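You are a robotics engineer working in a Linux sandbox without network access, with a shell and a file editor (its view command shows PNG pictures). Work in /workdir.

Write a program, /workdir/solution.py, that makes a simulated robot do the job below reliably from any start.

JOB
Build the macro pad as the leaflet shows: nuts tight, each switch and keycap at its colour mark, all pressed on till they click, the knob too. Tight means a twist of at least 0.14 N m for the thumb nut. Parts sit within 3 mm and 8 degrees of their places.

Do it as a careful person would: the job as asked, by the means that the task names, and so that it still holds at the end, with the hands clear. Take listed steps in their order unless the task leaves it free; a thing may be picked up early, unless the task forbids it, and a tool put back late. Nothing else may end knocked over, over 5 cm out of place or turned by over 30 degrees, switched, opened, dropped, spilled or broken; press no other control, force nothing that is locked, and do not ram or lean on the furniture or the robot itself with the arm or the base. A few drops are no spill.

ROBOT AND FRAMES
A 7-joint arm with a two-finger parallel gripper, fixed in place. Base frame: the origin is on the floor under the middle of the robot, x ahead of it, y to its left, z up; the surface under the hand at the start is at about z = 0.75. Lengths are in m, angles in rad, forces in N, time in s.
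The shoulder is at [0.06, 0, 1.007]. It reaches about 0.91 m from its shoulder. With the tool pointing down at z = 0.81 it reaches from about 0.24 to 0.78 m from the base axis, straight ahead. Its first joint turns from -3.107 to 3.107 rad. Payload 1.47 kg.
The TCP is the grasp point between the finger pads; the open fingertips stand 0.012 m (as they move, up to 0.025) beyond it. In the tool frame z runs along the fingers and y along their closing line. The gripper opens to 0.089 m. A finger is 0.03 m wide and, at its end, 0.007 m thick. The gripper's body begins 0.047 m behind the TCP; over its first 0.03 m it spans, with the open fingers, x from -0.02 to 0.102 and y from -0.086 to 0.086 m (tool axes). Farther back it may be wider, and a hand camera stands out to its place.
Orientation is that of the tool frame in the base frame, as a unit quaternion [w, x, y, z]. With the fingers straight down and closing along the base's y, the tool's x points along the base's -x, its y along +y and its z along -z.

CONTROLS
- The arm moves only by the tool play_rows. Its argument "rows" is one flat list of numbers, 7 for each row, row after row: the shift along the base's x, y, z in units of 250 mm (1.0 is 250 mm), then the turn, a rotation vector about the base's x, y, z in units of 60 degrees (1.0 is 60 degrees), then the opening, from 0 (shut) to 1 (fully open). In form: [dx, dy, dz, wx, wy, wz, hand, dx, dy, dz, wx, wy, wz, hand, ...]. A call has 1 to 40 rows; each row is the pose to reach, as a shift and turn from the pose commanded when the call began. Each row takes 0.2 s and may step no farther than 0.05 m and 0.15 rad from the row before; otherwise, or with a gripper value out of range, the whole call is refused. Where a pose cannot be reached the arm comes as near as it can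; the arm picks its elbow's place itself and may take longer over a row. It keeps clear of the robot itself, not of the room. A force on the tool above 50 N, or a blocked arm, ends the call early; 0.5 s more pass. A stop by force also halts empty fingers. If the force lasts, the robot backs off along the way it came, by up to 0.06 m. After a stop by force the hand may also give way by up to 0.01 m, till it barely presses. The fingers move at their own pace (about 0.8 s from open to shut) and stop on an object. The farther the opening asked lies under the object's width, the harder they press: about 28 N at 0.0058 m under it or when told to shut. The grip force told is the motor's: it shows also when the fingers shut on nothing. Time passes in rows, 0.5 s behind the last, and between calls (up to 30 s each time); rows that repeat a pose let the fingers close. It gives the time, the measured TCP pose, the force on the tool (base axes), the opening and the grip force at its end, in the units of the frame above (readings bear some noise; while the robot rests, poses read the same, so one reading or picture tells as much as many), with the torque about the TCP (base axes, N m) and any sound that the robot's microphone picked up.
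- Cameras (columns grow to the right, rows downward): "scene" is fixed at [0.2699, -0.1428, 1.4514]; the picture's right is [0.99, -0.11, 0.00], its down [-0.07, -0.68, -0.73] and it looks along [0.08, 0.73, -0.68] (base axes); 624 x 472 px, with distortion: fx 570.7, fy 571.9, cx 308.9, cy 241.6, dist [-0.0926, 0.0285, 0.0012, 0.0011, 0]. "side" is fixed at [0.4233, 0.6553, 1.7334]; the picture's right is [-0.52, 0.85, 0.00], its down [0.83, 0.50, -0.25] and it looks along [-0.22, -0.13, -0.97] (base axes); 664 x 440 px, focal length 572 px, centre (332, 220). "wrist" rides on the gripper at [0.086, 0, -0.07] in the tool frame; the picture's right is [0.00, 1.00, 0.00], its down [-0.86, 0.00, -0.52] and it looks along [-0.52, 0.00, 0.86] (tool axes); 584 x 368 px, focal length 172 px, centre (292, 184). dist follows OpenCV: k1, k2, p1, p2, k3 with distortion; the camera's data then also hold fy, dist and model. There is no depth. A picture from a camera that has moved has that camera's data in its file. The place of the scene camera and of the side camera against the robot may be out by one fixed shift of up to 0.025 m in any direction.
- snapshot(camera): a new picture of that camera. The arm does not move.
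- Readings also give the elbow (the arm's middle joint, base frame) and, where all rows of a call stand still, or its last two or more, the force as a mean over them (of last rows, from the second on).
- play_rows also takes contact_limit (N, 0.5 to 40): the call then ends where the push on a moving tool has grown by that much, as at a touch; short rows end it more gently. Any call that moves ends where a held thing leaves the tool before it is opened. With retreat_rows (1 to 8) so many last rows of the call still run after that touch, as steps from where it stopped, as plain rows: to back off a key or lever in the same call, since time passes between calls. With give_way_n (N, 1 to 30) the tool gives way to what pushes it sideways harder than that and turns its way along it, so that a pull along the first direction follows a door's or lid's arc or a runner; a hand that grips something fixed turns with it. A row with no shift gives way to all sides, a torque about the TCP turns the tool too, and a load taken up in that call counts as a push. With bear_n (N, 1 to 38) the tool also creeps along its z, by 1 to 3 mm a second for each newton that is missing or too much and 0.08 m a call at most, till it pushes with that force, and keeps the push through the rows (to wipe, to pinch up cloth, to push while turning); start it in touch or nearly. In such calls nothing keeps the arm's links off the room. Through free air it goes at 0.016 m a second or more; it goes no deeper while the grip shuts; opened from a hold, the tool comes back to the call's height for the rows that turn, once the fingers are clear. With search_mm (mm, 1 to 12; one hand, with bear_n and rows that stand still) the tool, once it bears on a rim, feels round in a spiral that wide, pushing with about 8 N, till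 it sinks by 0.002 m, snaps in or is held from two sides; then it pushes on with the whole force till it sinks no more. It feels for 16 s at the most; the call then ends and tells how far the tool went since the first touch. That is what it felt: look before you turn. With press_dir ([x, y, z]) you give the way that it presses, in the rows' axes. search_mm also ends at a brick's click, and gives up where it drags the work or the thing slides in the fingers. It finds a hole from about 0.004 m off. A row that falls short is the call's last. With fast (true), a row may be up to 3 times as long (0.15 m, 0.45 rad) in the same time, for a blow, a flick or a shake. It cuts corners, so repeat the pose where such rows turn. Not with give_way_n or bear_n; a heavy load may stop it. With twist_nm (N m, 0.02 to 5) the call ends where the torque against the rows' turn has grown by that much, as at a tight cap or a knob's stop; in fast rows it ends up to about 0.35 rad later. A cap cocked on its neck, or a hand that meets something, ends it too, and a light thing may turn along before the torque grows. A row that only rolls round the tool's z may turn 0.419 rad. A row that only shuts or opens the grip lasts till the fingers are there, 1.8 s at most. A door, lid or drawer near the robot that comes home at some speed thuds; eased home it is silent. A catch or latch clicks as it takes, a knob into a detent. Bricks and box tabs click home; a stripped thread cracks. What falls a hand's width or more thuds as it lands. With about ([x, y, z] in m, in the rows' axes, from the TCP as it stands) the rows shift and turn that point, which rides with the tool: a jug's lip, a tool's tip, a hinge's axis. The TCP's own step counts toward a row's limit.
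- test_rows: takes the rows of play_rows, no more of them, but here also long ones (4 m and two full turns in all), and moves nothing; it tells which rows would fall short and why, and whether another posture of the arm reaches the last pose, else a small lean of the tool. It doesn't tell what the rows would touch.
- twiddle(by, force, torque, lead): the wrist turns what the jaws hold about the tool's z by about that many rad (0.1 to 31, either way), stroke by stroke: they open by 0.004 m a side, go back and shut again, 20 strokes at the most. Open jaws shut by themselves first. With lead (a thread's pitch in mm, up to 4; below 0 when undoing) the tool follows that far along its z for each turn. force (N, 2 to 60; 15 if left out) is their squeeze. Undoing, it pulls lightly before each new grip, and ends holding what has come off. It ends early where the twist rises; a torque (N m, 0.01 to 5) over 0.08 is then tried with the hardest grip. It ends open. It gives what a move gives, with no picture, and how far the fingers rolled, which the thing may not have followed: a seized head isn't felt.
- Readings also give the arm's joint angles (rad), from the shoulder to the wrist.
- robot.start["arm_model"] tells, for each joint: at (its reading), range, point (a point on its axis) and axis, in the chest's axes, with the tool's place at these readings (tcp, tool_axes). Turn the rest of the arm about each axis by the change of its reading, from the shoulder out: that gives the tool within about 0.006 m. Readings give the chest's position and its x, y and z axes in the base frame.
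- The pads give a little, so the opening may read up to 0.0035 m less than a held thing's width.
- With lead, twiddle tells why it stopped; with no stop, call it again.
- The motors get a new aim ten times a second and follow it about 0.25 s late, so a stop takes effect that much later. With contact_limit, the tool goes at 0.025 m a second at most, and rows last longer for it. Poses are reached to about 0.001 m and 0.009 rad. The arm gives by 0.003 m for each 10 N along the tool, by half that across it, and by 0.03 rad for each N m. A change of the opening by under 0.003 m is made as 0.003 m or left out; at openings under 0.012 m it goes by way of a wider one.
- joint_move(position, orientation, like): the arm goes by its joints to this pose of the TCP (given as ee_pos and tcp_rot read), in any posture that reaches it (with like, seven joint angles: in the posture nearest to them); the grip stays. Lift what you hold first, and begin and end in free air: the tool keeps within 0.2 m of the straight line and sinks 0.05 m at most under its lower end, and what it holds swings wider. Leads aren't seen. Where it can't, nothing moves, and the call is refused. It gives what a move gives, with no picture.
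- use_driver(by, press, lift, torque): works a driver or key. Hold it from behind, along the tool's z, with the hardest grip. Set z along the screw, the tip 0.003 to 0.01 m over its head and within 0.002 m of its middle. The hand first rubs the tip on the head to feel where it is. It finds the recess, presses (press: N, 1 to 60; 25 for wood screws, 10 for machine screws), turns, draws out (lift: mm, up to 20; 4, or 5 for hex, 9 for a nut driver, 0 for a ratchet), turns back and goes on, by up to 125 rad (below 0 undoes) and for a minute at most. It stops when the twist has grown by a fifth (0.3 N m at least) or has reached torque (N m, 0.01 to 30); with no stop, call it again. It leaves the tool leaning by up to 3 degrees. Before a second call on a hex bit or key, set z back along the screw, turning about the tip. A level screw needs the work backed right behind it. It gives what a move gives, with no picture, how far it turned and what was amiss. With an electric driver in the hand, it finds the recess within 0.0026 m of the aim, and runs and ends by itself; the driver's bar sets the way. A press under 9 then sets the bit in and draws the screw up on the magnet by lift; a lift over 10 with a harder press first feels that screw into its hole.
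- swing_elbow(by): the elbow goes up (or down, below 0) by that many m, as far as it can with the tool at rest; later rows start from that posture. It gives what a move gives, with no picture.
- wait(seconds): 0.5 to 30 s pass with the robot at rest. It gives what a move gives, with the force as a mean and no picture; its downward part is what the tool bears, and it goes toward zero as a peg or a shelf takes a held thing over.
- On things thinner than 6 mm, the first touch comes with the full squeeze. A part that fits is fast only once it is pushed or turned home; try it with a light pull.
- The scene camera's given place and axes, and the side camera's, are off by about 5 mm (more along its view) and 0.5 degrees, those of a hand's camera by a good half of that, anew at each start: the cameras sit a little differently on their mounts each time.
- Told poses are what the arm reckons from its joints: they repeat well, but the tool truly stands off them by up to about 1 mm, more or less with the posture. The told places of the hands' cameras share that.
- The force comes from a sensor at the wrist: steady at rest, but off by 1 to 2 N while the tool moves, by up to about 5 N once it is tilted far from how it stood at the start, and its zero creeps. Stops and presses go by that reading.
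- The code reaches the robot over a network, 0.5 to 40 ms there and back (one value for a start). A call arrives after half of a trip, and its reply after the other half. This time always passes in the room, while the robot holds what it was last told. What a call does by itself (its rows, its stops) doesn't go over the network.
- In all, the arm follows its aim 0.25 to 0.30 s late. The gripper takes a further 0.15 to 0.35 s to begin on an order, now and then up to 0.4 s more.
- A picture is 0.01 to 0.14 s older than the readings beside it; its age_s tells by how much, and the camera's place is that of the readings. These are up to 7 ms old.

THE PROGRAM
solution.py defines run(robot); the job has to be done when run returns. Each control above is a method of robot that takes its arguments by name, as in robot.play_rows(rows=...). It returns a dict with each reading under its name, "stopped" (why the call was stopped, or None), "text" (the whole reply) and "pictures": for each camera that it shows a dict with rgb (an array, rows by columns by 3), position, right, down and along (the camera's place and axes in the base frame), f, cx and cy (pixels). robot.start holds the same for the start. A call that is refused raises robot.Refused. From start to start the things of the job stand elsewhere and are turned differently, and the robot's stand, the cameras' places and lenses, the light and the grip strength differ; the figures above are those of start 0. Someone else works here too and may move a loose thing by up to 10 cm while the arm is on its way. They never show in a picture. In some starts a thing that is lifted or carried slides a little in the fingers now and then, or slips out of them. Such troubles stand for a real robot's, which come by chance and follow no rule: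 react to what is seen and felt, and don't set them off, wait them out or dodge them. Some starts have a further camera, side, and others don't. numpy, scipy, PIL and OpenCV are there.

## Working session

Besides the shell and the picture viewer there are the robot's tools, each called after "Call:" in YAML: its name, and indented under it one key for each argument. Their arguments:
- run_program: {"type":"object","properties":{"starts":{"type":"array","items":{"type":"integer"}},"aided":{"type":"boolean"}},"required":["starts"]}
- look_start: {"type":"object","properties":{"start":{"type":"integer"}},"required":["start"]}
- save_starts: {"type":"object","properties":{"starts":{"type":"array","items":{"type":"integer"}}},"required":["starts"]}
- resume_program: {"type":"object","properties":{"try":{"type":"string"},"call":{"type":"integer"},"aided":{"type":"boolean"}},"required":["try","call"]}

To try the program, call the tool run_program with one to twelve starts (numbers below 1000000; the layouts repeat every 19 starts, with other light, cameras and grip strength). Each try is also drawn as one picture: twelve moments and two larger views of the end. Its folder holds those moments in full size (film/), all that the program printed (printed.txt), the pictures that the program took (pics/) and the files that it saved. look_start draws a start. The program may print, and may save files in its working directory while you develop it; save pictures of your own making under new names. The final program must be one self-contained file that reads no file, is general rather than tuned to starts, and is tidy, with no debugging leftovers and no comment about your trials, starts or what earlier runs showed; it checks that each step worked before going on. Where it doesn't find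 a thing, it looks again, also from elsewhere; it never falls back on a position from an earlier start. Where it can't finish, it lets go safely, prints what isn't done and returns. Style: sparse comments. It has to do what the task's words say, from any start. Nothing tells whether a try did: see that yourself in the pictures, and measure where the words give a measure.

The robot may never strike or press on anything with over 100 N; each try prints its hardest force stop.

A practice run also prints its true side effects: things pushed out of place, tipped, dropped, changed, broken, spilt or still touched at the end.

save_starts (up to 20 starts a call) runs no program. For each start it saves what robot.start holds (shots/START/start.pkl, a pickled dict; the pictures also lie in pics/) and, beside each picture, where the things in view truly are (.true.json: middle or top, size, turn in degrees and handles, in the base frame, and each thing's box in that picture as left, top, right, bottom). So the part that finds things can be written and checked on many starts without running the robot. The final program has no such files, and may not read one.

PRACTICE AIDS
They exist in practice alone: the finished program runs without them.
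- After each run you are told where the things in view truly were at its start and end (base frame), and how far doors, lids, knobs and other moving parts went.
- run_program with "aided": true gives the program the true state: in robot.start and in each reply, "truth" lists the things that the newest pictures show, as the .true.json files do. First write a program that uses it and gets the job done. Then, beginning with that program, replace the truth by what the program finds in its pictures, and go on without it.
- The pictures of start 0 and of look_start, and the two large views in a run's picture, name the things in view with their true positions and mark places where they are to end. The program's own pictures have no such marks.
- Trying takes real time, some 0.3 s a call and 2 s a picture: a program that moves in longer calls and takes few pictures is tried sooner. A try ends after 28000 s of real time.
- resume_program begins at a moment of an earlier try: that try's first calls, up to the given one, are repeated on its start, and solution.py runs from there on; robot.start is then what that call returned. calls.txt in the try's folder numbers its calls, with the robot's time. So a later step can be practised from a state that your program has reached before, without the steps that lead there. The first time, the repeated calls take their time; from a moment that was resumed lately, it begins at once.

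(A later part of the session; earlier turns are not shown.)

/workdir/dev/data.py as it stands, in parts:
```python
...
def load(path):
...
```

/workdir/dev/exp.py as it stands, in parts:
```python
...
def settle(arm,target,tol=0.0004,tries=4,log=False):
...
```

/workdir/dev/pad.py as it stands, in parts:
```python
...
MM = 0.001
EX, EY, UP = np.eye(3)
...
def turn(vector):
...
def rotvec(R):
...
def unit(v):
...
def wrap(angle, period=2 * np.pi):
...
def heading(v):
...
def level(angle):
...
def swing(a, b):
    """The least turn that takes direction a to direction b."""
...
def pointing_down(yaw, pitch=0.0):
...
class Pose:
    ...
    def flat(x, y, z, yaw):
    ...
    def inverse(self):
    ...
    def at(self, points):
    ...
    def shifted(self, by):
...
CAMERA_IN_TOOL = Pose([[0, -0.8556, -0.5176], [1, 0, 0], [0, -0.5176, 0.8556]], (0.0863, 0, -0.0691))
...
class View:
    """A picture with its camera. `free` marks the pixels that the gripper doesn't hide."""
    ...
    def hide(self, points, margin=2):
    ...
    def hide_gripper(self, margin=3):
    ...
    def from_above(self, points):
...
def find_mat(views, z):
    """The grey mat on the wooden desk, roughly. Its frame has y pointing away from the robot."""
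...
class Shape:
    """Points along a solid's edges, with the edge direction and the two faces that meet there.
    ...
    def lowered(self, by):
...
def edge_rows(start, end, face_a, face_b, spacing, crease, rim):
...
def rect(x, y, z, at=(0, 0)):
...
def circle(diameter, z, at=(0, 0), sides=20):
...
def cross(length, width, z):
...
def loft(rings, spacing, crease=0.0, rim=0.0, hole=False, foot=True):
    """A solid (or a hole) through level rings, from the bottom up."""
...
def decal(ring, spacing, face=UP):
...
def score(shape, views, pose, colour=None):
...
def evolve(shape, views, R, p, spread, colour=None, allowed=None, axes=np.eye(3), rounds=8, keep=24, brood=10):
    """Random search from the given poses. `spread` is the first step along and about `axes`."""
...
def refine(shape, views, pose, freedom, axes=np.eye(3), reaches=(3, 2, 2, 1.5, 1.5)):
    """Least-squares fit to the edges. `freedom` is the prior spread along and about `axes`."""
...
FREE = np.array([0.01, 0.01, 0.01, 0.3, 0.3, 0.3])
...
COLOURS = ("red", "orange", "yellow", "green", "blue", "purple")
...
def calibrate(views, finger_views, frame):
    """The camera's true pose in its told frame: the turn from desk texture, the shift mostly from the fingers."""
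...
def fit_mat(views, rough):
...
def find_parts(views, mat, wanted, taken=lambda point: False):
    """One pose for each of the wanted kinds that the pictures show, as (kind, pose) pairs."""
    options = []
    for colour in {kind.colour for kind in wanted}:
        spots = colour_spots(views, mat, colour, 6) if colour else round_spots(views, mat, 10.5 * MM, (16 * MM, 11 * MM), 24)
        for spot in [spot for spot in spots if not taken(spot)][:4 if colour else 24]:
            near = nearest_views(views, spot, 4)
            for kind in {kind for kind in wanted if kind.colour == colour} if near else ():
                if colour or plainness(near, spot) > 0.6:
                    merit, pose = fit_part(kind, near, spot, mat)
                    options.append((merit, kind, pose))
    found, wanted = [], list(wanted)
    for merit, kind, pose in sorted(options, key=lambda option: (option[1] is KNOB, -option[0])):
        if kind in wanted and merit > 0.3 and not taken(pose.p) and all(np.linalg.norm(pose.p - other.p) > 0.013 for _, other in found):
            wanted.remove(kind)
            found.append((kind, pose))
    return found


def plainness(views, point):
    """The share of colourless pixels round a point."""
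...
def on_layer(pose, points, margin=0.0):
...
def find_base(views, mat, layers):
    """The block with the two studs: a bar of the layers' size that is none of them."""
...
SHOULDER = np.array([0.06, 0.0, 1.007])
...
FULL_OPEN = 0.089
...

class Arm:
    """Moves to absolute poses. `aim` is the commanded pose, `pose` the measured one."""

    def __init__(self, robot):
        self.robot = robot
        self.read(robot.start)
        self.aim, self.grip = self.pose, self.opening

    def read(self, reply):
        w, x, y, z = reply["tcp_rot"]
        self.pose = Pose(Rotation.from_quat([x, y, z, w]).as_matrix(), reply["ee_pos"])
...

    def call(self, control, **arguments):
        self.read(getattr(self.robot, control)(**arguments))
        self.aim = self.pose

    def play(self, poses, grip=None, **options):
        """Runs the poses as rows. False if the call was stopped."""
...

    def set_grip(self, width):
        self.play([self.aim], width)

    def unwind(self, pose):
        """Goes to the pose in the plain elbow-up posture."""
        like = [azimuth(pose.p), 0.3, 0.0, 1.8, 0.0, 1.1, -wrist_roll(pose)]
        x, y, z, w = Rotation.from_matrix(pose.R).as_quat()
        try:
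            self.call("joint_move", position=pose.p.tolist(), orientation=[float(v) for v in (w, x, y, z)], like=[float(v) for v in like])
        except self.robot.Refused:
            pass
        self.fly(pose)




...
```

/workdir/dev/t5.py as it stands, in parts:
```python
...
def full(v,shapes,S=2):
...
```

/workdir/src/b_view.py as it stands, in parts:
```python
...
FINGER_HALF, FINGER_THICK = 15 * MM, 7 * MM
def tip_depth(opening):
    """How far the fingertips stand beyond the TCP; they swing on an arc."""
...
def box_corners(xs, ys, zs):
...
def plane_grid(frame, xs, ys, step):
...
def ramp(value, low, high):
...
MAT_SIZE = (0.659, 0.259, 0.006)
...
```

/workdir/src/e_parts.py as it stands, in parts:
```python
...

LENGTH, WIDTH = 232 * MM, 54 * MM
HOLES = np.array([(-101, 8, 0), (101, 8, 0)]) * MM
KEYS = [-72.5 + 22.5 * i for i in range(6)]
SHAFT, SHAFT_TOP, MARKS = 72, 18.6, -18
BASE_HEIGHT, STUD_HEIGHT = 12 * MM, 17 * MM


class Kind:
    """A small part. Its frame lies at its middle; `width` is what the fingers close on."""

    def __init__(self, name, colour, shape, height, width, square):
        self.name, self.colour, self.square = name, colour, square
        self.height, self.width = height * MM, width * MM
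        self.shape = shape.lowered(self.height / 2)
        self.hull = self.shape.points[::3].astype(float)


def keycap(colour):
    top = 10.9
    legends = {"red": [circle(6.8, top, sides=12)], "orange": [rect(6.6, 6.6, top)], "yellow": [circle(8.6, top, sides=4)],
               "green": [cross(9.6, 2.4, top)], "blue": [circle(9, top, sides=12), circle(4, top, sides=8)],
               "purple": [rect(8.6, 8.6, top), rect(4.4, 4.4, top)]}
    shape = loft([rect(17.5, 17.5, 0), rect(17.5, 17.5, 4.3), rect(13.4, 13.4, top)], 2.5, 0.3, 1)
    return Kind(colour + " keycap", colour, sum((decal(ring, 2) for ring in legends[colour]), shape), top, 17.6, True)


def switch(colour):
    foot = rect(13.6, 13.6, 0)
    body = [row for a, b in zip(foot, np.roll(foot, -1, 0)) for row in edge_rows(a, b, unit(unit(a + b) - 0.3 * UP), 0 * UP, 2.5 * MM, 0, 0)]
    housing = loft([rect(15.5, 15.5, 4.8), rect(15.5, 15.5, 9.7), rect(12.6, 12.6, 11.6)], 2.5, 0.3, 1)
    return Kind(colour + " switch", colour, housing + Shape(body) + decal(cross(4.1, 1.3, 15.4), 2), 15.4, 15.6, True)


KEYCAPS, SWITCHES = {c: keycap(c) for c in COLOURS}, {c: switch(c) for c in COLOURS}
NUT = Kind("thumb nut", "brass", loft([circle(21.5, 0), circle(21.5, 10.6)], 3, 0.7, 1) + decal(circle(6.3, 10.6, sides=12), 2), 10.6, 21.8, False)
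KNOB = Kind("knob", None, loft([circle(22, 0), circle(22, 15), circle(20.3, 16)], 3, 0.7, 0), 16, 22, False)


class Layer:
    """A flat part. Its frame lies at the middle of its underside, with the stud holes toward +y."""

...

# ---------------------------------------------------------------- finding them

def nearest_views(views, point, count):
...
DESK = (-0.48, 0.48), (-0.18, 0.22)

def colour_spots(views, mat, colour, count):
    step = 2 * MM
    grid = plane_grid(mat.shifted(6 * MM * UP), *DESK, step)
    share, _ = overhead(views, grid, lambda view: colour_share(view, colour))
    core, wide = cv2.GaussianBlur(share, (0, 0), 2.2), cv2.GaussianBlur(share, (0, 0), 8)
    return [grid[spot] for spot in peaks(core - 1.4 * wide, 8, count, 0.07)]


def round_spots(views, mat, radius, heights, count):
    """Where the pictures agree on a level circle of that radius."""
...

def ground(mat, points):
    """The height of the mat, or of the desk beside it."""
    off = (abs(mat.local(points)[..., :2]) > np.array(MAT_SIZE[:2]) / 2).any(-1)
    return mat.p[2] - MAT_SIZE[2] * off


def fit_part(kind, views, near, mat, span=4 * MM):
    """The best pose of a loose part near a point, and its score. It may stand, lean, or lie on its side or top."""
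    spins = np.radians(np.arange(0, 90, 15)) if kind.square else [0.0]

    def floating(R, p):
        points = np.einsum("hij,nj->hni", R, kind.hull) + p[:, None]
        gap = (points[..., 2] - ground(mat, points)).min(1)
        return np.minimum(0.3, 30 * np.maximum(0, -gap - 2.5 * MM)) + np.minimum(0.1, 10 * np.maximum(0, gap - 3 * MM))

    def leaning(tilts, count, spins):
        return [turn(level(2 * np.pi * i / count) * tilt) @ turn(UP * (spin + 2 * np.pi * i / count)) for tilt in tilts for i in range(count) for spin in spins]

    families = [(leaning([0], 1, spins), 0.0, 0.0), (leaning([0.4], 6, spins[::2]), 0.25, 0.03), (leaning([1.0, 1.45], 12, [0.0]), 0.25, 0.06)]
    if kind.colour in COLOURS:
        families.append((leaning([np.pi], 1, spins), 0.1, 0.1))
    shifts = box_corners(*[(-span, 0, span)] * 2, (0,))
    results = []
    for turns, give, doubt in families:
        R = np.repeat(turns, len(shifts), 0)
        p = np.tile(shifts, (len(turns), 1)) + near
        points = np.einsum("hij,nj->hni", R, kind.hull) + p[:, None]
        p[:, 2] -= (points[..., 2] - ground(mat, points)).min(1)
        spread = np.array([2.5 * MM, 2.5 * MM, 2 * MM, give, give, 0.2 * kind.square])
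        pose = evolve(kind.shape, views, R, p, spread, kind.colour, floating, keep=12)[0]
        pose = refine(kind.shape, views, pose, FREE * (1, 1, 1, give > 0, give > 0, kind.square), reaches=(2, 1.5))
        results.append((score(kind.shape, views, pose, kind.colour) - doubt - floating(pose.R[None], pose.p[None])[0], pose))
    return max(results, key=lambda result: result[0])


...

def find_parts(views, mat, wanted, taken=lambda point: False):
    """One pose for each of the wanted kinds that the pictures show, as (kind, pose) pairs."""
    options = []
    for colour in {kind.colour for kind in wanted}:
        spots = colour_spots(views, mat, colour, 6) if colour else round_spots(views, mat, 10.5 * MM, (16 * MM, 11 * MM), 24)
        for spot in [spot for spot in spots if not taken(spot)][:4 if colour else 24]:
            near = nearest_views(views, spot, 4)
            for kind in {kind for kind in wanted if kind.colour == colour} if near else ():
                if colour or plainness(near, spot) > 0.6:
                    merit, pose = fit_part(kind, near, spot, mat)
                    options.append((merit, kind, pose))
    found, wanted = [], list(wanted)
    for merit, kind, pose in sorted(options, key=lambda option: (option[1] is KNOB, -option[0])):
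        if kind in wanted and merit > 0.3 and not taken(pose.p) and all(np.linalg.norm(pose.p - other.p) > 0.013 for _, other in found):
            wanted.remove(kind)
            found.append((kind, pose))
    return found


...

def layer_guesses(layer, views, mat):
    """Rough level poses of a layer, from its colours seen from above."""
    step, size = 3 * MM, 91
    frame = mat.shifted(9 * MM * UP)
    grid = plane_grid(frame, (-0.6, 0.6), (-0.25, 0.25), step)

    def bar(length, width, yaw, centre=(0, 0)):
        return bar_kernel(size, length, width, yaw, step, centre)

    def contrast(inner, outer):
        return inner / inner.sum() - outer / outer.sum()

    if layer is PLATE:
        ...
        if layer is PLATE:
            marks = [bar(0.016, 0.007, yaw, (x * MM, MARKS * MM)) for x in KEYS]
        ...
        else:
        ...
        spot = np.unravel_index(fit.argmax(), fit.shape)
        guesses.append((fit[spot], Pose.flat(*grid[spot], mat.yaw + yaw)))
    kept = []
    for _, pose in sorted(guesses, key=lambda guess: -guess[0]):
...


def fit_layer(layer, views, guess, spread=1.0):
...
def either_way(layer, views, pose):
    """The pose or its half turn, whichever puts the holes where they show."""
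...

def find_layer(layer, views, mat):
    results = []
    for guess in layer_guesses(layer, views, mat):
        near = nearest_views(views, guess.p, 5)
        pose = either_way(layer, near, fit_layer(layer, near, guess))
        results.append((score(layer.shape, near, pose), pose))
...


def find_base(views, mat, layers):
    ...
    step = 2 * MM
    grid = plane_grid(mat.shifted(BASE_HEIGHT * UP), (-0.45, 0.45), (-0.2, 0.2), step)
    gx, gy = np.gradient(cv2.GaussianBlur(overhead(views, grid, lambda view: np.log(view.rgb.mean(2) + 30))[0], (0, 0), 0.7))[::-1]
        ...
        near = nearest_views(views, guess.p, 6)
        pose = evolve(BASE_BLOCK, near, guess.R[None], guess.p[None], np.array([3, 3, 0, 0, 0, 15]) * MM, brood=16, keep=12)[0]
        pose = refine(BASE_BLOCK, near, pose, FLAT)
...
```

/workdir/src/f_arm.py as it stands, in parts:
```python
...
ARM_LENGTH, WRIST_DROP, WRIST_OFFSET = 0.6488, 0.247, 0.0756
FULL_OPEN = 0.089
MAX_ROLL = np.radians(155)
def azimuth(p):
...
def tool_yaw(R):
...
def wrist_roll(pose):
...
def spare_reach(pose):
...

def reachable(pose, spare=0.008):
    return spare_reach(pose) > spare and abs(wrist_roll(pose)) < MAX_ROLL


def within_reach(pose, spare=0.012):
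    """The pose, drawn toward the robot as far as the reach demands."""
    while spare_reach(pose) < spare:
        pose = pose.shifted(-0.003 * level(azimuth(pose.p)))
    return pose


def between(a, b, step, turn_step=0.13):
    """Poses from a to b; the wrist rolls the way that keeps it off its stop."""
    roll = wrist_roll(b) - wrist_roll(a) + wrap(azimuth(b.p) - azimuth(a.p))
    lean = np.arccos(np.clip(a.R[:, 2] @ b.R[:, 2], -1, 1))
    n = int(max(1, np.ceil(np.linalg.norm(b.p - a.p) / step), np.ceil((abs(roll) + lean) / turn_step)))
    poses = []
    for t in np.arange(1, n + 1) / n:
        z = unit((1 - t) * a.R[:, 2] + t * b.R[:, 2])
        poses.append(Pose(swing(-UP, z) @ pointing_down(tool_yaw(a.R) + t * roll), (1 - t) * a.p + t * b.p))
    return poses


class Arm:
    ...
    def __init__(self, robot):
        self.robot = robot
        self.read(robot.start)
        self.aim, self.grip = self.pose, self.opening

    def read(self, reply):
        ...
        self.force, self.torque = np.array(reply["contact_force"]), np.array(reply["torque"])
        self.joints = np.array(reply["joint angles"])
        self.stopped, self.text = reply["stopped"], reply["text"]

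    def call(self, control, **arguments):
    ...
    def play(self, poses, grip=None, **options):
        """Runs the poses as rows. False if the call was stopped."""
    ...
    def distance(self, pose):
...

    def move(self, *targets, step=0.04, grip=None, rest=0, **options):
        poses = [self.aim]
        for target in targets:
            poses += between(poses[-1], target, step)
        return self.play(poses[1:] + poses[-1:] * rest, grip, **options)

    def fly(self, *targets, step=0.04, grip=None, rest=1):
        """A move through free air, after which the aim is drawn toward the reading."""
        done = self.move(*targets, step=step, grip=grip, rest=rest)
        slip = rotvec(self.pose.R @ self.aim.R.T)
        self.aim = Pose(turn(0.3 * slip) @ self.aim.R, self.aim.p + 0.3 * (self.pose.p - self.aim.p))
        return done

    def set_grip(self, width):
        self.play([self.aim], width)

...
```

View /workdir/v/m.png

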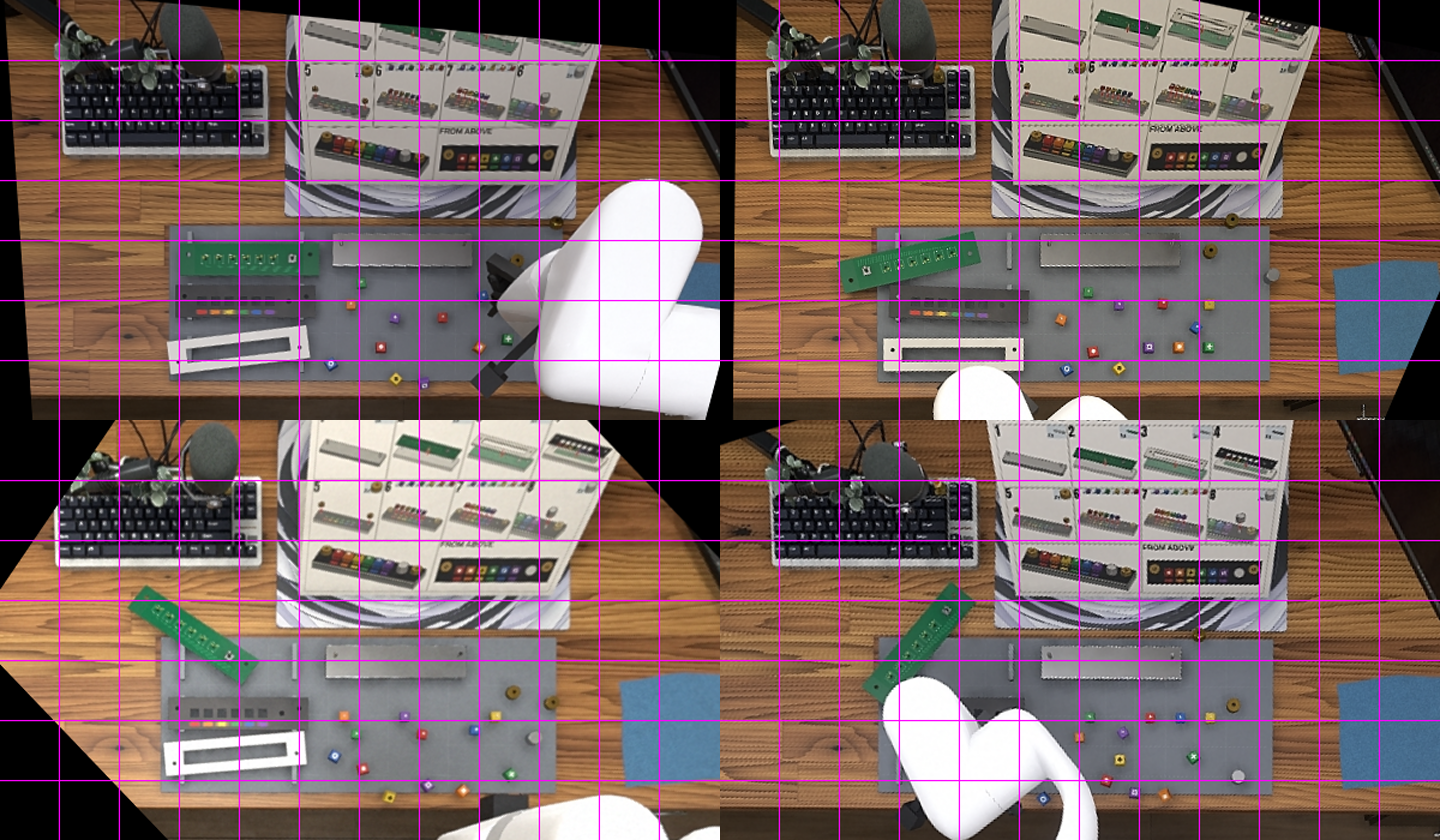

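```bash
cd /workdir; python3 - <<'E'
s=open('src/e_parts.py').read()
a=s.index('LENGTH, WIDTH ='); b=s.index('# ---------------------------------------------------------------- finding them')
s=s[:a]+'''LENGTH, WIDTH = 232 * MM, 54 * MM
HOLES = np.array([(-101, 8, 0), (101, 8, 0)]) * MM
KEYS = [-72.5 + 22.5 * i for i in range(6)]
SHAFT, MARKS = 72, -18
# heights over the underside of the base
BASE_TOP, PLATE_TOP, STUD_TOP, SHAFT_TOP = 14, 22, 29.4, 33


class Kind:
    """A small part, with its frame at its middle. The fingertips stay `floor` over its foot;
    `blocks` (x, y, top, half length, half width, rounding) cover it as seen from above."""

    def __init__(self, name, colour, shape, height, width, square, floor, blocks):
        self.name, self.colour, self.square = name, colour, square
        self.height, self.width, self.floor = height * MM, width * MM, floor * MM
        self.shape = shape.lowered(self.height / 2)
        self.hull = self.shape.points[::3].astype(float)
        self.blocks = np.array(blocks) * MM - (0, 0, self.height / 2, 0, 0, 0)


def keycap(colour):
    top = 10.9
    legends = {"red": [circle(6.8, top, sides=12)], "orange": [rect(6.6, 6.6, top)], "yellow": [circle(8.6, top, sides=4)],
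               "green": [cross(9.6, 2.4, top)], "blue": [circle(9, top, sides=12), circle(4, top, sides=8)],
               "purple": [rect(8.6, 8.6, top), rect(4.4, 4.4, top)]}
    shape = loft([rect(17.5, 17.5, 0), rect(17.5, 17.5, 4.3), rect(13.4, 13.4, top)], 2.5, 0.3, 1)
    shape = sum((decal(ring, 2) for ring in legends[colour]), shape)
    return Kind(colour + " keycap", colour, shape, top, 18, True, 0.8, [(0, 0, top, 9, 9, 0)])


def switch(colour):
    foot = rect(13.6, 13.6, 0)
    body = [row for a, b in zip(foot, np.roll(foot, -1, 0)) for row in edge_rows(a, b, unit(unit(a + b) - 0.3 * UP), 0 * UP, 2.5 * MM, 0, 0)]
    housing = loft([rect(15.5, 15.5, 4.8), rect(15.5, 15.5, 9.7), rect(12.6, 12.6, 11.6)], 2.5, 0.3, 1)
    shape = housing + Shape(body) + decal(cross(4.1, 1.3, 15.4), 2)
    return Kind(colour + " switch", colour, shape, 15.4, 15.6, True, 5.6, [(0, 0, 11.6, 7.8, 7.8, 0), (0, 0, 15.4, 0, 0, 2.5)])


KEYCAPS, SWITCHES = {c: keycap(c) for c in COLOURS}, {c: switch(c) for c in COLOURS}
NUT = Kind("thumb nut", "brass", loft([circle(21.5, 0), circle(21.5, 10.6)], 3, 0.7, 1) + decal(circle(6.3, 10.6, sides=12), 2),
           10.6, 21.6, False, 2, [(0, 0, 10.6, 0, 0, 11)])
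KNOB = Kind("knob", None, loft([circle(22, 0), circle(22, 15), circle(20.3, 16)], 3, 0.7, 0), 16, 22, False, 5, [(0, 0, 16, 0, 0, 11)])


class Layer:
    """A flat part. Its frame lies at the middle of its underside, with the stud holes toward +y.
    `strips` (middle, width) are what the fingers can close on."""

    colour = None

    def __init__(self, name, thickness, rings=(), windows=(), blocks=(), strips=()):
        self.name, self.thickness = name, thickness * MM
        self.details = Shape([row for hole in HOLES for row in decal(circle(6.7, thickness, hole[:2] / MM, 12), 2).rows])
        self.details = sum((decal(ring, 4) for ring in rings), self.details)
        self.shape = sum((decal(rect(*size, thickness), 5) for size in [(LENGTH / MM, WIDTH / MM), *windows]), self.details)
        self.hull = box_corners(np.linspace(-0.5, 0.5, 24) * LENGTH, np.linspace(-0.5, 0.5, 7) * WIDTH, (0,))
        self.blocks = np.array([(0, 0, thickness, LENGTH / 2 / MM, WIDTH / 2 / MM, 0), *blocks]) * MM
        self.strips = np.array([(0, WIDTH / MM), *strips]) * MM


BOARD = Layer("circuit board", 2, [rect(11.9, 11.9, 5.1, (SHAFT, 0))], blocks=[(SHAFT, 0, 5.5, 6, 6, 0), (SHAFT, 0, 19, 0, 0, 3)])
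SPACER = Layer("spacer", 4, windows=[(171.8, 23.6)], strips=[(-19.4, 15.2), (19.4, 15.2)])
PLATE = Layer("switch plate", 2, [circle(7.7, 2, (SHAFT, 0), 12)] + [rect(14.8, 14.8, 2, (x, 0)) for x in KEYS]
              + [rect(16, 7, 2, (x, MARKS)) for x in KEYS])
BASE = loft([rect(230.5, 53.2, z, (0, 0.35)) for z in (2, 13)], 5, 1)
STUDS = Shape([row for x, y, _ in HOLES / MM
               for row in loft([circle(d, z, (x, y), 12) for d, z in ((4.4, 13), (4.4, 29), (3, 30))], 1.5, 0.3).rows])
BASE_BLOCKS = np.array([(0, 0, BASE_TOP, 116, 27, 0)] + [(x, y, STUD_TOP, 0, 0, 2.5) for x, y, _ in HOLES / MM]) * MM
MAT_OUTLINE = decal(rect(MAT_SIZE[0] / MM, MAT_SIZE[1] / MM, 0), 8)


def solids(blocks, pose):
    """Blocks as (frame of the top face, half sizes, rounding)."""
    return [(pose @ Pose.flat(*block[:3], 0), block[3:5], block[5]) for block in blocks]


def solids_of(kind, pose):
    if isinstance(kind, Layer) or pose.tilt < 0.15:
        return solids(kind.blocks, pose)
    frame = Pose.flat(*pose.p, heading(min(pose.R.T, key=lambda axis: abs(axis[2]))))
    points = frame.local(pose.at(kind.shape.points))
    low, high = points.min(0), points.max(0)
    return solids(np.array([[*(low + high)[:2] / 2, high[2], *(high - low)[:2] / 2, 0]]), frame)


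class Relief:
    """The heights of the known things on the desk, each grown sideways by `margin`."""

    CORNER, SIZE = np.array([-0.7, -0.3]), np.array([1400, 700])

    def __init__(self, mat, things=(), margin=0.0):
        self.mat = mat
        self.z = np.full(self.SIZE[::-1], mat.p[2] - MAT_SIZE[2])
        for top, half, rounding in [(mat, np.array(MAT_SIZE[:2]) / 2, 0), *things]:
            cells = self.cells(top.at(box_corners(*np.outer(half + rounding + margin + MM, (-1, 1)), (0,))))
            (x0, y0), (x1, y1) = cells.min(0), cells.max(0) + 1
            gx, gy = np.meshgrid(np.arange(x0, x1) * MM + self.CORNER[0], np.arange(y0, y1) * MM + self.CORNER[1])
            d = mat.at(np.dstack([gx, gy, 0 * gx])) - top.p
            d[..., 2] = -d[..., :2] @ top.R[:2, 2] / top.R[2, 2]
            out = abs(d @ top.R[:, :2]) - half
            inside = np.linalg.norm(np.maximum(out, 0), axis=2) + np.minimum(out.max(2), 0) <= rounding + margin
            patch = self.z[y0:y1, x0:x1]
            patch[inside] = np.maximum(patch, top.p[2] + d[..., 2])[inside]

    def cells(self, points):
        return np.clip(np.round((self.mat.local(points)[..., :2] - self.CORNER) / MM).astype(int), 0, self.SIZE - 1)

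    def __call__(self, points):
        cells = self.cells(points)
        return self.z[cells[..., 1], cells[..., 0]]

    def gap(self, points):
        return (points[..., 2] - self(points)).min(-1)


'''+s[b:]
s=s.replace('''def colour_spots(views, mat, colour, count):
    step = 2 * MM
    grid = plane_grid(mat.shifted(6 * MM * UP), *DESK, step)
''','''def colour_spots(views, relief, colour, count):
    grid = plane_grid(relief.mat, *DESK, 2 * MM)
    grid[..., 2] = relief(grid) + 6 * MM
''')
a=s.index('def ground('); b=s.index('def fit_part(')
s=s[:a]+s[b:]
s=s.replace('def fit_part(kind, views, near, mat, span=4 * MM):','def fit_part(kind, views, near, relief, span=4 * MM):')
s=s.replace('''        points = np.einsum("hij,nj->hni", R, kind.hull) + p[:, None]
        gap = (points[..., 2] - ground(mat, points)).min(1)
''','''        gap = relief.gap(np.einsum("hij,nj->hni", R, kind.hull) + p[:, None])
''')
s=s.replace('''        points = np.einsum("hij,nj->hni", R, kind.hull) + p[:, None]
        p[:, 2] -= (points[..., 2] - ground(mat, points)).min(1)
''','''        p[:, 2] -= relief.gap(np.einsum("hij,nj->hni", R, kind.hull) + p[:, None])
''')
s=s.replace('def find_parts(views, mat, wanted, taken=lambda point: False):','def find_parts(views, relief, wanted, taken):')
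s=s.replace('colour_spots(views, mat, colour, 6) if colour else round_spots(views, mat,','colour_spots(views, relief, colour, 6) if colour else round_spots(views, relief.mat,')
s=s.replace('fit_part(kind, near, spot, mat)','fit_part(kind, near, spot, relief)')
s=s.replace('BASE_BLOCK,','BASE,').replace('BASE_HEIGHT * UP','BASE_TOP * MM * UP')
s=s.replace('''def find_layer(layer, views, mat):
    results = []
    for guess in layer_guesses(layer, views, mat):''','''def find_layer(layer, views, mat, guesses=(), height=9 * MM):
    results = []
    for guess in [*guesses, *layer_guesses(layer, views, mat.shifted(height * UP))]:''')
s=s.replace('''def layer_guesses(layer, views, mat):
    """Rough level poses of a layer, from its colours seen from above."""
    step, size = 3 * MM, 91
    frame = mat.shifted(9 * MM * UP)
''','''def layer_guesses(layer, views, frame):
    """Rough level poses of a layer, from its colours seen from above."""
    step, size = 3 * MM, 91
''').replace('guesses.append((fit[spot], Pose.flat(*grid[spot], mat.yaw + yaw)))','guesses.append((fit[spot], Pose.flat(*grid[spot], frame.yaw + yaw)))')
s=s.replace('''        near = nearest_views(views, guess.p, 5)
        pose = either_way(layer, near, fit_layer(layer, near, guess))''','''        near = nearest_views(views, guess.p, 5) or views
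        pose = either_way(layer, near, fit_layer(layer, near, guess))''')
open('src/e_parts.py','w').write(s)

s=open('src/f_arm.py').read()
s=s.replace('''    roll = wrist_roll(b) - wrist_roll(a) + wrap(azimuth(b.p) - azimuth(a.p))
    lean = np.arccos(np.clip(a.R[:, 2] @ b.R[:, 2], -1, 1))
    n = int(max(1, np.ceil(np.linalg.norm(b.p - a.p) / step), np.ceil((abs(roll) + lean) / turn_step)))
    poses = []
    for t in np.arange(1, n + 1) / n:
        z = unit((1 - t) * a.R[:, 2] + t * b.R[:, 2])
        poses.append(Pose(swing(-UP, z) @ pointing_down(tool_yaw(a.R) + t * roll), (1 - t) * a.p + t * b.p))
    return poses
''','''    roll = wrist_roll(b) - wrist_roll(a) + wrap(azimuth(b.p) - azimuth(a.p))
    first, last = (rotvec(pointing_down(tool_yaw(pose.R)).T @ pose.R) for pose in (a, b))
    n = int(max(1, np.ceil(np.linalg.norm(b.p - a.p) / step), np.ceil((abs(roll) + np.linalg.norm(last - first)) / turn_step)))
    return [Pose(pointing_down(tool_yaw(a.R) + t * roll) @ turn((1 - t) * first + t * last), (1 - t) * a.p + t * b.p)
            for t in np.arange(1, n + 1) / n]
''')
s=s.replace('''def reachable(pose, spare=0.008):
    return spare_reach(pose) > spare and abs(wrist_roll(pose)) < MAX_ROLL


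def within_reach(pose, spare=0.012):''','''def reachable(pose):
    return spare_reach(pose) > SPARE and abs(wrist_roll(pose)) < MAX_ROLL


def within_reach(pose, spare=SPARE / 2):''').replace('pose.shifted(-0.003 * level','pose.shifted(-MM * level').replace('FULL_OPEN = 0.089','SPARE = 5 * MM\nFULL_OPEN = 0.089')
s=s.replace('''        self.robot = robot
        self.read(robot.start)''','''        self.robot, self.snapped = robot, False
        self.read(robot.start)''')
s=s.replace('''        self.joints = np.array(reply["joint angles"])
        self.stopped, self.text = reply["stopped"], reply["text"]
''','''        self.stopped = reply["stopped"] or ""
        self.snapped |= any(line.startswith("heard") and ("snap" in line or "click" in line) for line in reply["text"].splitlines())
''')
s=s.replace('''            poses += between(poses[-1], target, step)
        return self.play(poses[1:] + poses[-1:] * rest, grip, **options)

    def fly(self, *targets, step=0.04, grip=None, rest=1):''','''            poses += between(poses[-1], target, step)
        poses = [within_reach(pose) for pose in poses[1:]]
        return self.play(poses + poses[-1:] * rest, grip, **options)

    def shift(self, by, **options):
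        return self.move(self.aim.shifted(by), **options)

    def fly(self, *targets, step=0.03, grip=None, rest=1):''').replace('def move(self, *targets, step=0.04,','def move(self, *targets, step=0.005,')
s=s.replace('''    def set_grip(self''','''    def settle(self, target):
        """Takes out what is left between the reading and the target."""
        for _ in range(2):
            miss, twist = target.p - self.pose.p, rotvec(target.R @ self.pose.R.T)
            if np.linalg.norm(miss[:2]) + 0.1 * abs(twist[2]) < 0.5 * MM or self.distance(target) > 0.01 or self.stopped:
                return
            self.play([Pose(turn(twist) @ self.aim.R, self.aim.p + miss)] * 2)

    def set_grip(self''')
open('src/f_arm.py','w').write(s.rstrip()+'\n\n\n')
E
cat > src/f_grasp.py <<'E'
# ---------------------------------------------------------------- choosing a grasp

UPRIGHT, TOPPLED = np.radians(9), np.radians(38)
# how far the finger's back stands from its pad, at which height over the tip
FINGER_STEPS = np.array([(10, 7.3), (12.3, 7.3), (15, 14.8), (18, 22), (21, 22), (24, 37), (2, 7), (2, 15), (2, 24), (2, 37)]) * MM
BODY = box_corners((-0.02, 0.04, 0.102), np.linspace(-0.086, 0.086, 7), (-0.047,))


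def fingertips(opening, width):
    """The fingers' ends, over their way from `opening` to `width`."""
    ys = np.linspace(width / 2 + 0.5 * MM, opening / 2 + FINGER_THICK, 4)
    return box_corners(np.linspace(-1, 1, 9) * FINGER_HALF, np.r_[-ys, ys], (tip_depth(width),))


def hand_points(opening, width):
    steps = [box_corners(np.linspace(-1, 1, 9) * FINGER_HALF, (-opening / 2 - out, opening / 2 + out), (tip_depth(opening) - up,))
             for out, up in FINGER_STEPS]
    return np.concatenate([fingertips(opening, width), *steps, BODY])


def clear_of_backdrop(mat, tool):
    """The leaflet and other things stand behind the mat."""
    body = mat.local(tool.at(BODY))
    return bool((body[:, 1] < MAT_SIZE[1] / 2 + 0.07 + 0.7 * body[:, 2]).all())


class Grasp:
    """The fingers close on `faces` (two point sets) round `middle`, which lies `offset` along the tool's x.
    The fingertips reach `depth` under the middle, measured along `up`. With `ready` it is fit for building in."""

    def __init__(self, R, middle, faces, up, depth, offset, ready, cost):
        self.faces, self.ready, self.cost = faces, ready, cost + 8 * (not ready)
        self.width = float(np.ptp(np.concatenate(faces) @ R[:, 1]))
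        lean = up @ R
        past = (depth - lean[0] * offset - abs(lean[0]) * FINGER_HALF - abs(lean[1]) * self.width / 2) / -lean[2]
        self.tool = Pose(R, middle - R @ (offset, 0, tip_depth(self.width) - past))
        self.opening = self.width + 10 * MM

    def hold(self, tool):
        """How well the pads cover both faces, from 0 to 1."""
        local = [tool.local(face) for face in self.faces]
        return min(float(np.mean(ramp(tip_depth(self.width) - p[:, 2], 0, 3 * MM) * (abs(p[:, 0]) < FINGER_HALF))) for p in local)

    def fit_among(self, tight, roomy):
        """Draws the hand back till it is clear of the things round it, and returns the whole cost."""
        options = []
        for room, cost in ((10 * MM, 0), (6 * MM, 0.7)):
            tool, hand = self.tool, hand_points(self.width + room, self.width)
            for _ in range(3):
                tool = tool.shifted(tool.R[:, 2] * min(0, tight.gap(tool.at(hand)) - 0.3 * MM) / -tool.R[2, 2])
            hold = self.hold(tool)
            if hold > 0.2 and tight.gap(tool.at(hand)) > 0 and reachable(tool) and clear_of_backdrop(tight.mat, tool):
                cost += 6 * max(0, 0.7 - hold) + 8 * (hold < 0.3) + 1.5 * (roomy.gap(tool.at(hand)) < -MM)
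                cost += ramp(spare_reach(tool), 0.03, 0) + ramp(abs(wrist_roll(tool)), 1.8, MAX_ROLL)
                options.append((self.cost + cost, tool, self.width + room))
        cost, self.tool, self.opening = min(options, key=lambda option: option[0], default=(np.inf, self.tool, self.opening))
        return cost


def part_grasps(kind, pose, wanted):
    """Grasps of a small part. `wanted` is the pitch and offset with which it can be built in."""
    points, axis, upright = pose.at(kind.shape.points), pose.R[:, 2], pose.tilt < UPRIGHT
    normals = [n for n in pose.R.T if abs(n[2]) < 0.72] if kind.square else [level(a + heading(axis)) for a in np.radians(range(0, 180, 15))]
    for normal in normals:
        across = level(heading(normal))
        along = points @ across
        faces = [points[along < along.min() + 1.2 * MM], points[along > along.max() - 1.2 * MM]]
        middle = pose.p + across * ((along.min() + along.max()) / 2 - pose.p @ across)
        slant = abs(normal[2]) if kind.square else min(abs(across @ axis), np.linalg.norm(np.cross(across, axis)))
        depth = kind.height / 2 - kind.floor if upright else pose.p[2] - points[:, 2].min() - 0.5 * MM
        for yaw in heading(across) + np.array([0.5, -0.5]) * np.pi:
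            rights = pose.tilt > 2.4 or level(yaw) @ level(heading(axis)) > 0.7
            for pitch, offset in {wanted, *((p, o * MM) for p in (0, 0.15, 0.3, 0.5) for o in (0, -8, 8))}:
                cost = 2 * pitch + 8 * slant + 3 * (pose.tilt > TOPPLED and not (rights and offset < 0)) + 30 * abs(offset)
                yield Grasp(pointing_down(yaw, pitch), middle, faces, UP, depth, offset, upright and (pitch, offset) == wanted, cost)


def layer_grasps(layer, pose):
    aslant = abs(pose.R[2, 1])
    for y, width in layer.strips:
        for x in np.array([0, 15, -15, 30, -30, 45, -45, 65, -65]) * MM:
            faces = [pose.at(box_corners(x + np.linspace(-14, 14, 15) * MM, (y + s * width / 2,), (layer.thickness,))) for s in (-1, 1)]
            for yaw in (0, np.pi):
                for pitch in np.radians([0, 8, 16, 24, 32]):
                    cost = 40 * abs(x) + 3 * pitch + 1.5 * (width < WIDTH)
                    ready = abs(x) < 0.05 and pitch < 0.5
                    yield Grasp(pose.R @ pointing_down(yaw, pitch), pose.at((x, y, 0)), faces, pose.R[:, 2], 3.5 * MM, 0, ready, cost)
                    if aslant > 0.1:
                        yield Grasp(pointing_down(pose.yaw + yaw, pitch), pose.at((x, y, 0)), faces, UP, 3.5 * MM + aslant * width / 2, 0, False, cost + 2)
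    if layer is BOARD:
        shaft = pose.at(box_corners((SHAFT * MM,), (0,), np.linspace(9, 18, 10) * MM))
        for yaw in np.radians(range(0, 360, 15)):
            faces = [shaft + s * 3 * MM * level(pose.yaw + yaw + np.pi / 2) for s in (-1, 1)]
            for pitch in np.radians([0, 15, 25, 35, 45]):
                cost = 2 * pitch + 2 * abs(np.cos(yaw))
                yield Grasp(pointing_down(pose.yaw + yaw, pitch), shaft[5], faces, UP, 8 * MM, -12 * MM * np.sin(pitch), False, cost)


def best_grasp(grasps, tight, roomy, failed):
    best, lowest = None, np.inf
    for grasp in sorted(grasps, key=lambda grasp: grasp.cost):
        if grasp.cost > lowest:
            break
        cost = grasp.fit_among(tight, roomy)
        cost += 4 * sum(np.linalg.norm(tool.p - grasp.tool.p) < 0.02 and abs(tool.R[:, 1] @ grasp.tool.R[:, 1]) > 0.9 for tool in failed)
        if cost < lowest:
            best, lowest = grasp, cost
    return best


E
sed -i 's/^FINGER_HALF, FINGER_THICK = .*/FINGER_HALF, FINGER_THICK = 15.5 * MM, 7.3 * MM/' src/b_view.py; grep -n 'FINGER_HALF\|FINGER_THICK' src/*.py | cut -c1-80; tail -c 300 src/e_parts.py; head -c 200 src/g_eyes.py
```

```text
src/b_view.py:4:FINGER_HALF, FINGER_THICK = 15.5 * MM, 7.3 * MM
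src/f_grasp.py:11:    ys = np.linspace(width / 2 + 0.5 * MM, opening / 2 + FINGE
src/f_grasp.py:12:    return box_corners(np.linspace(-1, 1, 9) * FINGER_HALF, np
src/f_grasp.py:16:    steps = [box_corners(np.linspace(-1, 1, 9) * FINGER_HALF, 
src/f_grasp.py:35:        past = (depth - lean[0] * offset - abs(lean[0]) * FING
src/f_grasp.py:42:        return min(float(np.mean(ramp(tip_depth(self.width) - 
ss.p[None], np.array([3, 3, 0, 0, 0, 15]) * MM, brood=16, keep=12)[0]
        pose = refine(BASE, near, pose, FLAT)
        results += [(score(BASE, near, pose) + score(STUDS, near, way), way) for way in (pose, pose @ Pose.flat(0, 0, 0, np.pi))]
    return max(results, key=lambda result: result[0])


# ---------------------------------------------------------------- looking round

DESK_HEIGHT = 0.75


class Stuck(Exception):
    pass


class Station:
    """The arm and its camera at the mat."""
```

```bash
cd /workdir; python3 - <<'E'
s=open('src/e_parts.py').read().rstrip()+'\n\n\n'
s=s.replace("for spot in [spot for spot in spots if not taken(spot)][:4 if colour else 24]:","for spot in spots:")
s=s.replace("colour_spots(views, relief, colour, 6)","colour_spots(views, relief, colour, 5)")
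s=s.replace("if colour or plainness(near, spot) > 0.6:","if colour or plainness(near, spot) > 0.6 and not taken(spot):")
open('src/e_parts.py','w').write(s)
s=open('src/f_arm.py').read()
s=s.replace('''def reachable(pose):
    return spare_reach(pose) > SPARE and abs''','''def reachable(pose):
    return SPARE < spare_reach(pose) < 0.5 and abs''')
s=s.replace('''class Arm:
    """Moves to absolute poses. `aim` is the commanded pose, `pose` the measured one."""
''','''class Slipped(Exception):
    pass


class Arm:
    """Moves to absolute poses. `aim` is the commanded pose, `pose` the measured one, `holding` the width of the load."""
''').replace("self.robot, self.snapped = robot, False","self.robot, self.snapped, self.holding = robot, False, 0")
s=s.replace('''for line in reply["text"].splitlines())
''','''for line in reply["text"].splitlines())
        if self.holding and ("left the tool" in self.stopped or self.opening < 0.45 * self.holding):
            self.aim, self.holding = self.pose, 0
            raise Slipped
''')
s=s.replace('''    def call(self, control, **arguments):
        self.read(getattr(self.robot, control)(**arguments))
        self.aim = self.pose

''','')
s=s.replace('''            self.call("joint_move", position=pose.p.tolist(), orientation=[float(v) for v in (w, x, y, z)], like=[float(v) for v in like])
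''','''            self.read(self.robot.joint_move(position=pose.p.tolist(), orientation=[float(v) for v in (w, x, y, z)], like=[float(v) for v in like]))
            self.aim = self.pose
''')
s=s.replace('''    def set_grip(self, width):
        self.play([self.aim], width)
''','''    def set_grip(self, width):
        self.holding = 0
        self.play([self.aim], width)

    def bear(self, force, rows=6, **options):
        self.play([self.aim] * rows, bear_n=force, **options)
''')
open('src/f_arm.py','w').write(s)
s=open('src/f_grasp.py').read()
s=s.replace("UPRIGHT, TOPPLED = np.radians(9)","UPRIGHT, TOPPLED = np.radians(4.5)")
open('src/f_grasp.py','w').write(s)
E
cat > src/g_eyes.py <<'E'
# ---------------------------------------------------------------- looking round

DESK_HEIGHT = 0.75
TRAVEL = 0.048


class Stuck(Exception):
    pass


class Station:
    """The arm and its camera at the mat. `load` is the thing in the fingers and `held` its pose in the tool frame."""

    def __init__(self, robot):
        self.robot, self.arm = robot, Arm(robot)
        self.mount, self.gain = Pose(np.eye(3), np.zeros(3)), np.ones(3)
        self.mat = self.load = self.held = None

    def adopt(self, view, masked=True):
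        view.camera, view.rgb, view.cache = view.told @ self.mount, (view.raw * self.gain).astype(np.float32), {}
        view.free[2:-2, 2:-2] = 1
        if masked:
            view.hide_gripper()
        return view

    def look(self, masked=True):
        return self.adopt(View(self.robot.snapshot(camera="wrist")["pictures"]["wrist"], self.arm.opening), masked)

    def lowest_points(self):
        points = hand_points(0.02, 0.02)
        return np.r_[points, self.held.at(self.load.kind.hull)] if self.arm.holding else points

    def aloft(self, tool):
        """The pose, raised till the hand and its load pass over everything on the mat."""
        return tool.shifted(UP * max(0, self.mat.p[2] + TRAVEL - tool.at(self.lowest_points())[:, 2].min()))

    def rise(self):
        top = self.aloft(self.arm.aim)
        if top.p[2] > self.arm.aim.p[2] + 2 * MM:
            self.arm.fly(top, step=0.012, rest=0)

    def go(self, *targets, grip=None):
        """Up, across and down to the last target. False if something was met."""
        self.rise()
        tops = [self.aloft(target) for target in targets]
        if not self.arm.fly(*tops, grip=grip):
            note("fly stopped", self.arm.stopped)
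            return False
        return tops[-1].p[2] < targets[-1].p[2] + MM or self.arm.move(targets[-1], contact_limit=5, rest=1)

    def over(self, point, yaw, height=0.0, pitch=0.0):
        """The tool pose that puts the camera straight over a point."""
        R = pointing_down(yaw, pitch)
        return self.aloft(Pose(R, (*(point - R @ CAMERA_IN_TOOL.p)[:2], self.mat.p[2] + height)))

    def sweep(self, height=0.135, y=-0.02):
        """Pictures of the whole mat, going out with the camera one way and coming back with it the other way."""
        views = []
        for yaw, stops in ((np.pi, (0.2, 0.06, -0.08, -0.22, -0.36)), (0, (-0.2, -0.06, 0.08, 0.22, 0.36))):
            for x in stops:
                self.go(self.over(self.mat.at((x, y, 0)), self.mat.yaw + yaw, height), grip=FULL_OPEN)
                views.append(self.look())
        return views

    def inspect(self, point):
        """Two close pictures of a place. The hand leans out toward a far one."""
        out, views = azimuth(point), []
        for side in (1, -1) if wrist_roll(self.arm.aim) > 0 else (-1, 1):
            for roll, pitch in ((0.9, 0), (0.6, 0.25), (0.45, 0.5)):
                eye = point + 0.027 * side * level(out + np.pi / 2) + (0.02 - 0.1 * pitch) * level(out)
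                tool = self.over(eye, out + side * roll, pitch=pitch)
                if spare_reach(tool) > 0:
                    break
            while not clear_of_backdrop(self.mat, tool):
                tool = tool.shifted(0.01 * (UP - self.mat.R[:, 1]))
            self.go(tool, grip=max(self.arm.grip, 0.05))
            views.append(self.look())
        return views

    def get_bearings(self):
        """Finds the mat, and the camera's true mount and colour cast. Returns pictures of the mat."""
        arm, start = self.arm, self.robot.start["pictures"]
        views = [View(start["scene"]), self.adopt(View(start["wrist"], arm.opening))]
        self.mat, merit = find_mat(views, DESK_HEIGHT + MAT_SIZE[2])
        note("mat", merit, self.mat)
        arm.unwind(within_reach(self.over(self.mat.at((0.1, -0.02, 0)), self.mat.yaw + np.pi, 0.24)))
        views = self.sweep()
        fingers = []
        for opening in (FULL_OPEN, 0.04):
            arm.fly(self.over(self.mat.at((0.22, -0.03, 0)), self.mat.yaw, 0.09), grip=opening, rest=4)
            fingers.append(self.look(masked=False))
        self.mount = calibrate(views, fingers, self.mat.shifted(-3 * MM * UP))
        patch = plane_grid(self.mat, (-0.05, 0.3), (-0.1, 0.04), 4 * MM)
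        self.gain = 100 / np.median(np.concatenate([rgb[seen] for rgb, seen in (view.from_above(patch) for view in views)]), 0)
        views = [self.adopt(view) for view in views]
        self.mat = fit_mat(views, self.mat)
        note("mat", self.mat, score(MAT_OUTLINE, views, self.mat), self.mount)
        return views


E
cat > src/h_bench.py <<'E'
# ---------------------------------------------------------------- finding, taking and setting down

class Thing:
    """A part of the kit. Its foot is to end at (x, y, z) mm on the base, after sliding down by `travel`."""

    def __init__(self, kind, x, y, z, travel):
        self.kind, self.flat, self.travel = kind, isinstance(kind, Layer), travel * MM
        self.foot = np.zeros(3) if self.flat else -UP * kind.height / 2
        self.seat = Pose(np.eye(3), np.array([x, y, z]) * MM - self.foot)
        self.pose, self.built, self.failed = None, False, []


class Bench(Station):
    def __init__(self, robot, things):
        super().__init__(robot)
        self.things, self.base, self.parts_area = things, None, None

    def others(self, thing):
        return [other for other in self.things if other is not thing and other.pose is not None]

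    def relief(self, thing, margin=0.0, layers=True):
        known = [solid for other in self.others(thing) if layers or other.built or not other.flat for solid in solids_of(other.kind, other.pose)]
        return Relief(self.mat, known + solids(BASE_BLOCKS, self.base), margin)

    def survey(self):
        views = self.get_bearings()
        for attempt in range(3):
            for thing in self.things:
                if thing.flat:
                    merit, pose = find_layer(thing.kind, views, self.mat)
                    thing.pose = pose if merit > 0.3 else None
                    note(thing.kind.name, merit, pose)
            layers = [thing.pose for thing in self.others(None)]
            merit, self.base = find_base(views, self.mat, layers)
            note("base", merit, self.base)
            if merit > 0.3:
                break
            views = self.sweep(0.1, 0.02 * attempt)
        else:
            raise Stuck("the base isn't found")
        small = [thing for thing in self.things if not thing.flat]
        found = find_parts(views, Relief(self.mat), [thing.kind for thing in small], lambda p: any(on_layer(pose, p) for pose in layers + [self.base]))
        for kind, pose in found:
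            next(thing for thing in small if thing.kind is kind and thing.pose is None).pose = pose
        xs = [self.mat.local(pose.p)[0] for _, pose in found] or [0.0, 0.2]
        self.parts_area = max(min(xs), 0.03 - MAT_SIZE[0] / 2) + 0.02, min(max(xs), MAT_SIZE[0] / 2 - 0.035)
        note("missing", [thing.kind.name for thing in self.things if thing.pose is None])

    def occupied(self, thing, point):
        return any(np.linalg.norm(point - other.pose.p) < 7 * MM for other in self.others(thing)
                   if not other.flat and (other.built or other.kind is thing.kind))

    def confirm(self, thing, views, guess):
        """Takes the thing's pose from close pictures, if they show it near the guess."""
        kind = thing.kind
        if thing.flat:
            pose = either_way(kind, views, fit_layer(kind, views, guess))
            merit = min(score(kind.shape, views, pose), score(kind.details, views, pose) + 0.15)
            note("confirm", kind.name, merit, pose)
            if merit < 0.4:
                return False
        else:
            relief = self.relief(thing)
            merit, pose = fit_part(kind, views, guess.p, relief)
            note("confirm", kind.name, merit, pose)
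            if merit < 0.45 or self.occupied(thing, pose.p):
                return False
            for twin in self.things:
                if twin.kind is not kind and kind.square and twin.kind.colour == kind.colour and not twin.built:
                    rival, where = fit_part(twin.kind, views, pose.p, self.relief(twin) if twin.pose is None else Relief(self.mat))
                    if rival > merit:
                        note("twin", rival)
                        thing.pose, twin.pose = twin.pose, where
                        return False
            pose = refine(kind.shape, views, pose, FREE * (1, 1, 1, 0.3, 0.3, kind.square), reaches=(1.5, 1.5))
        thing.pose = pose
        return True

    def search(self, thing, views, refuted):
        def taken(point):
            return self.occupied(thing, point) or any(np.linalg.norm(point - other) < 7 * MM for other in refuted)

        if not thing.flat:
            return next((pose for _, pose in find_parts(views, self.relief(thing), [thing.kind], taken)), None)
        merit, pose = max((find_layer(thing.kind, views, self.mat, height) for height in (5 * MM, 22 * MM)), key=lambda result: result[0])
        return pose if merit > 0.25 and not taken(pose.p) else None

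    def locate(self, thing):
        """Looks where the thing was last, then round that place, then over the whole desk."""
        views, refuted = [], []
        if thing.pose is not None:
            views = self.inspect(thing.pose.p)
            if self.confirm(thing, views, thing.pose):
                return
        for sweep in (None, (0.135, -0.02), (0.1, 0.07), (0.1, -0.1)):
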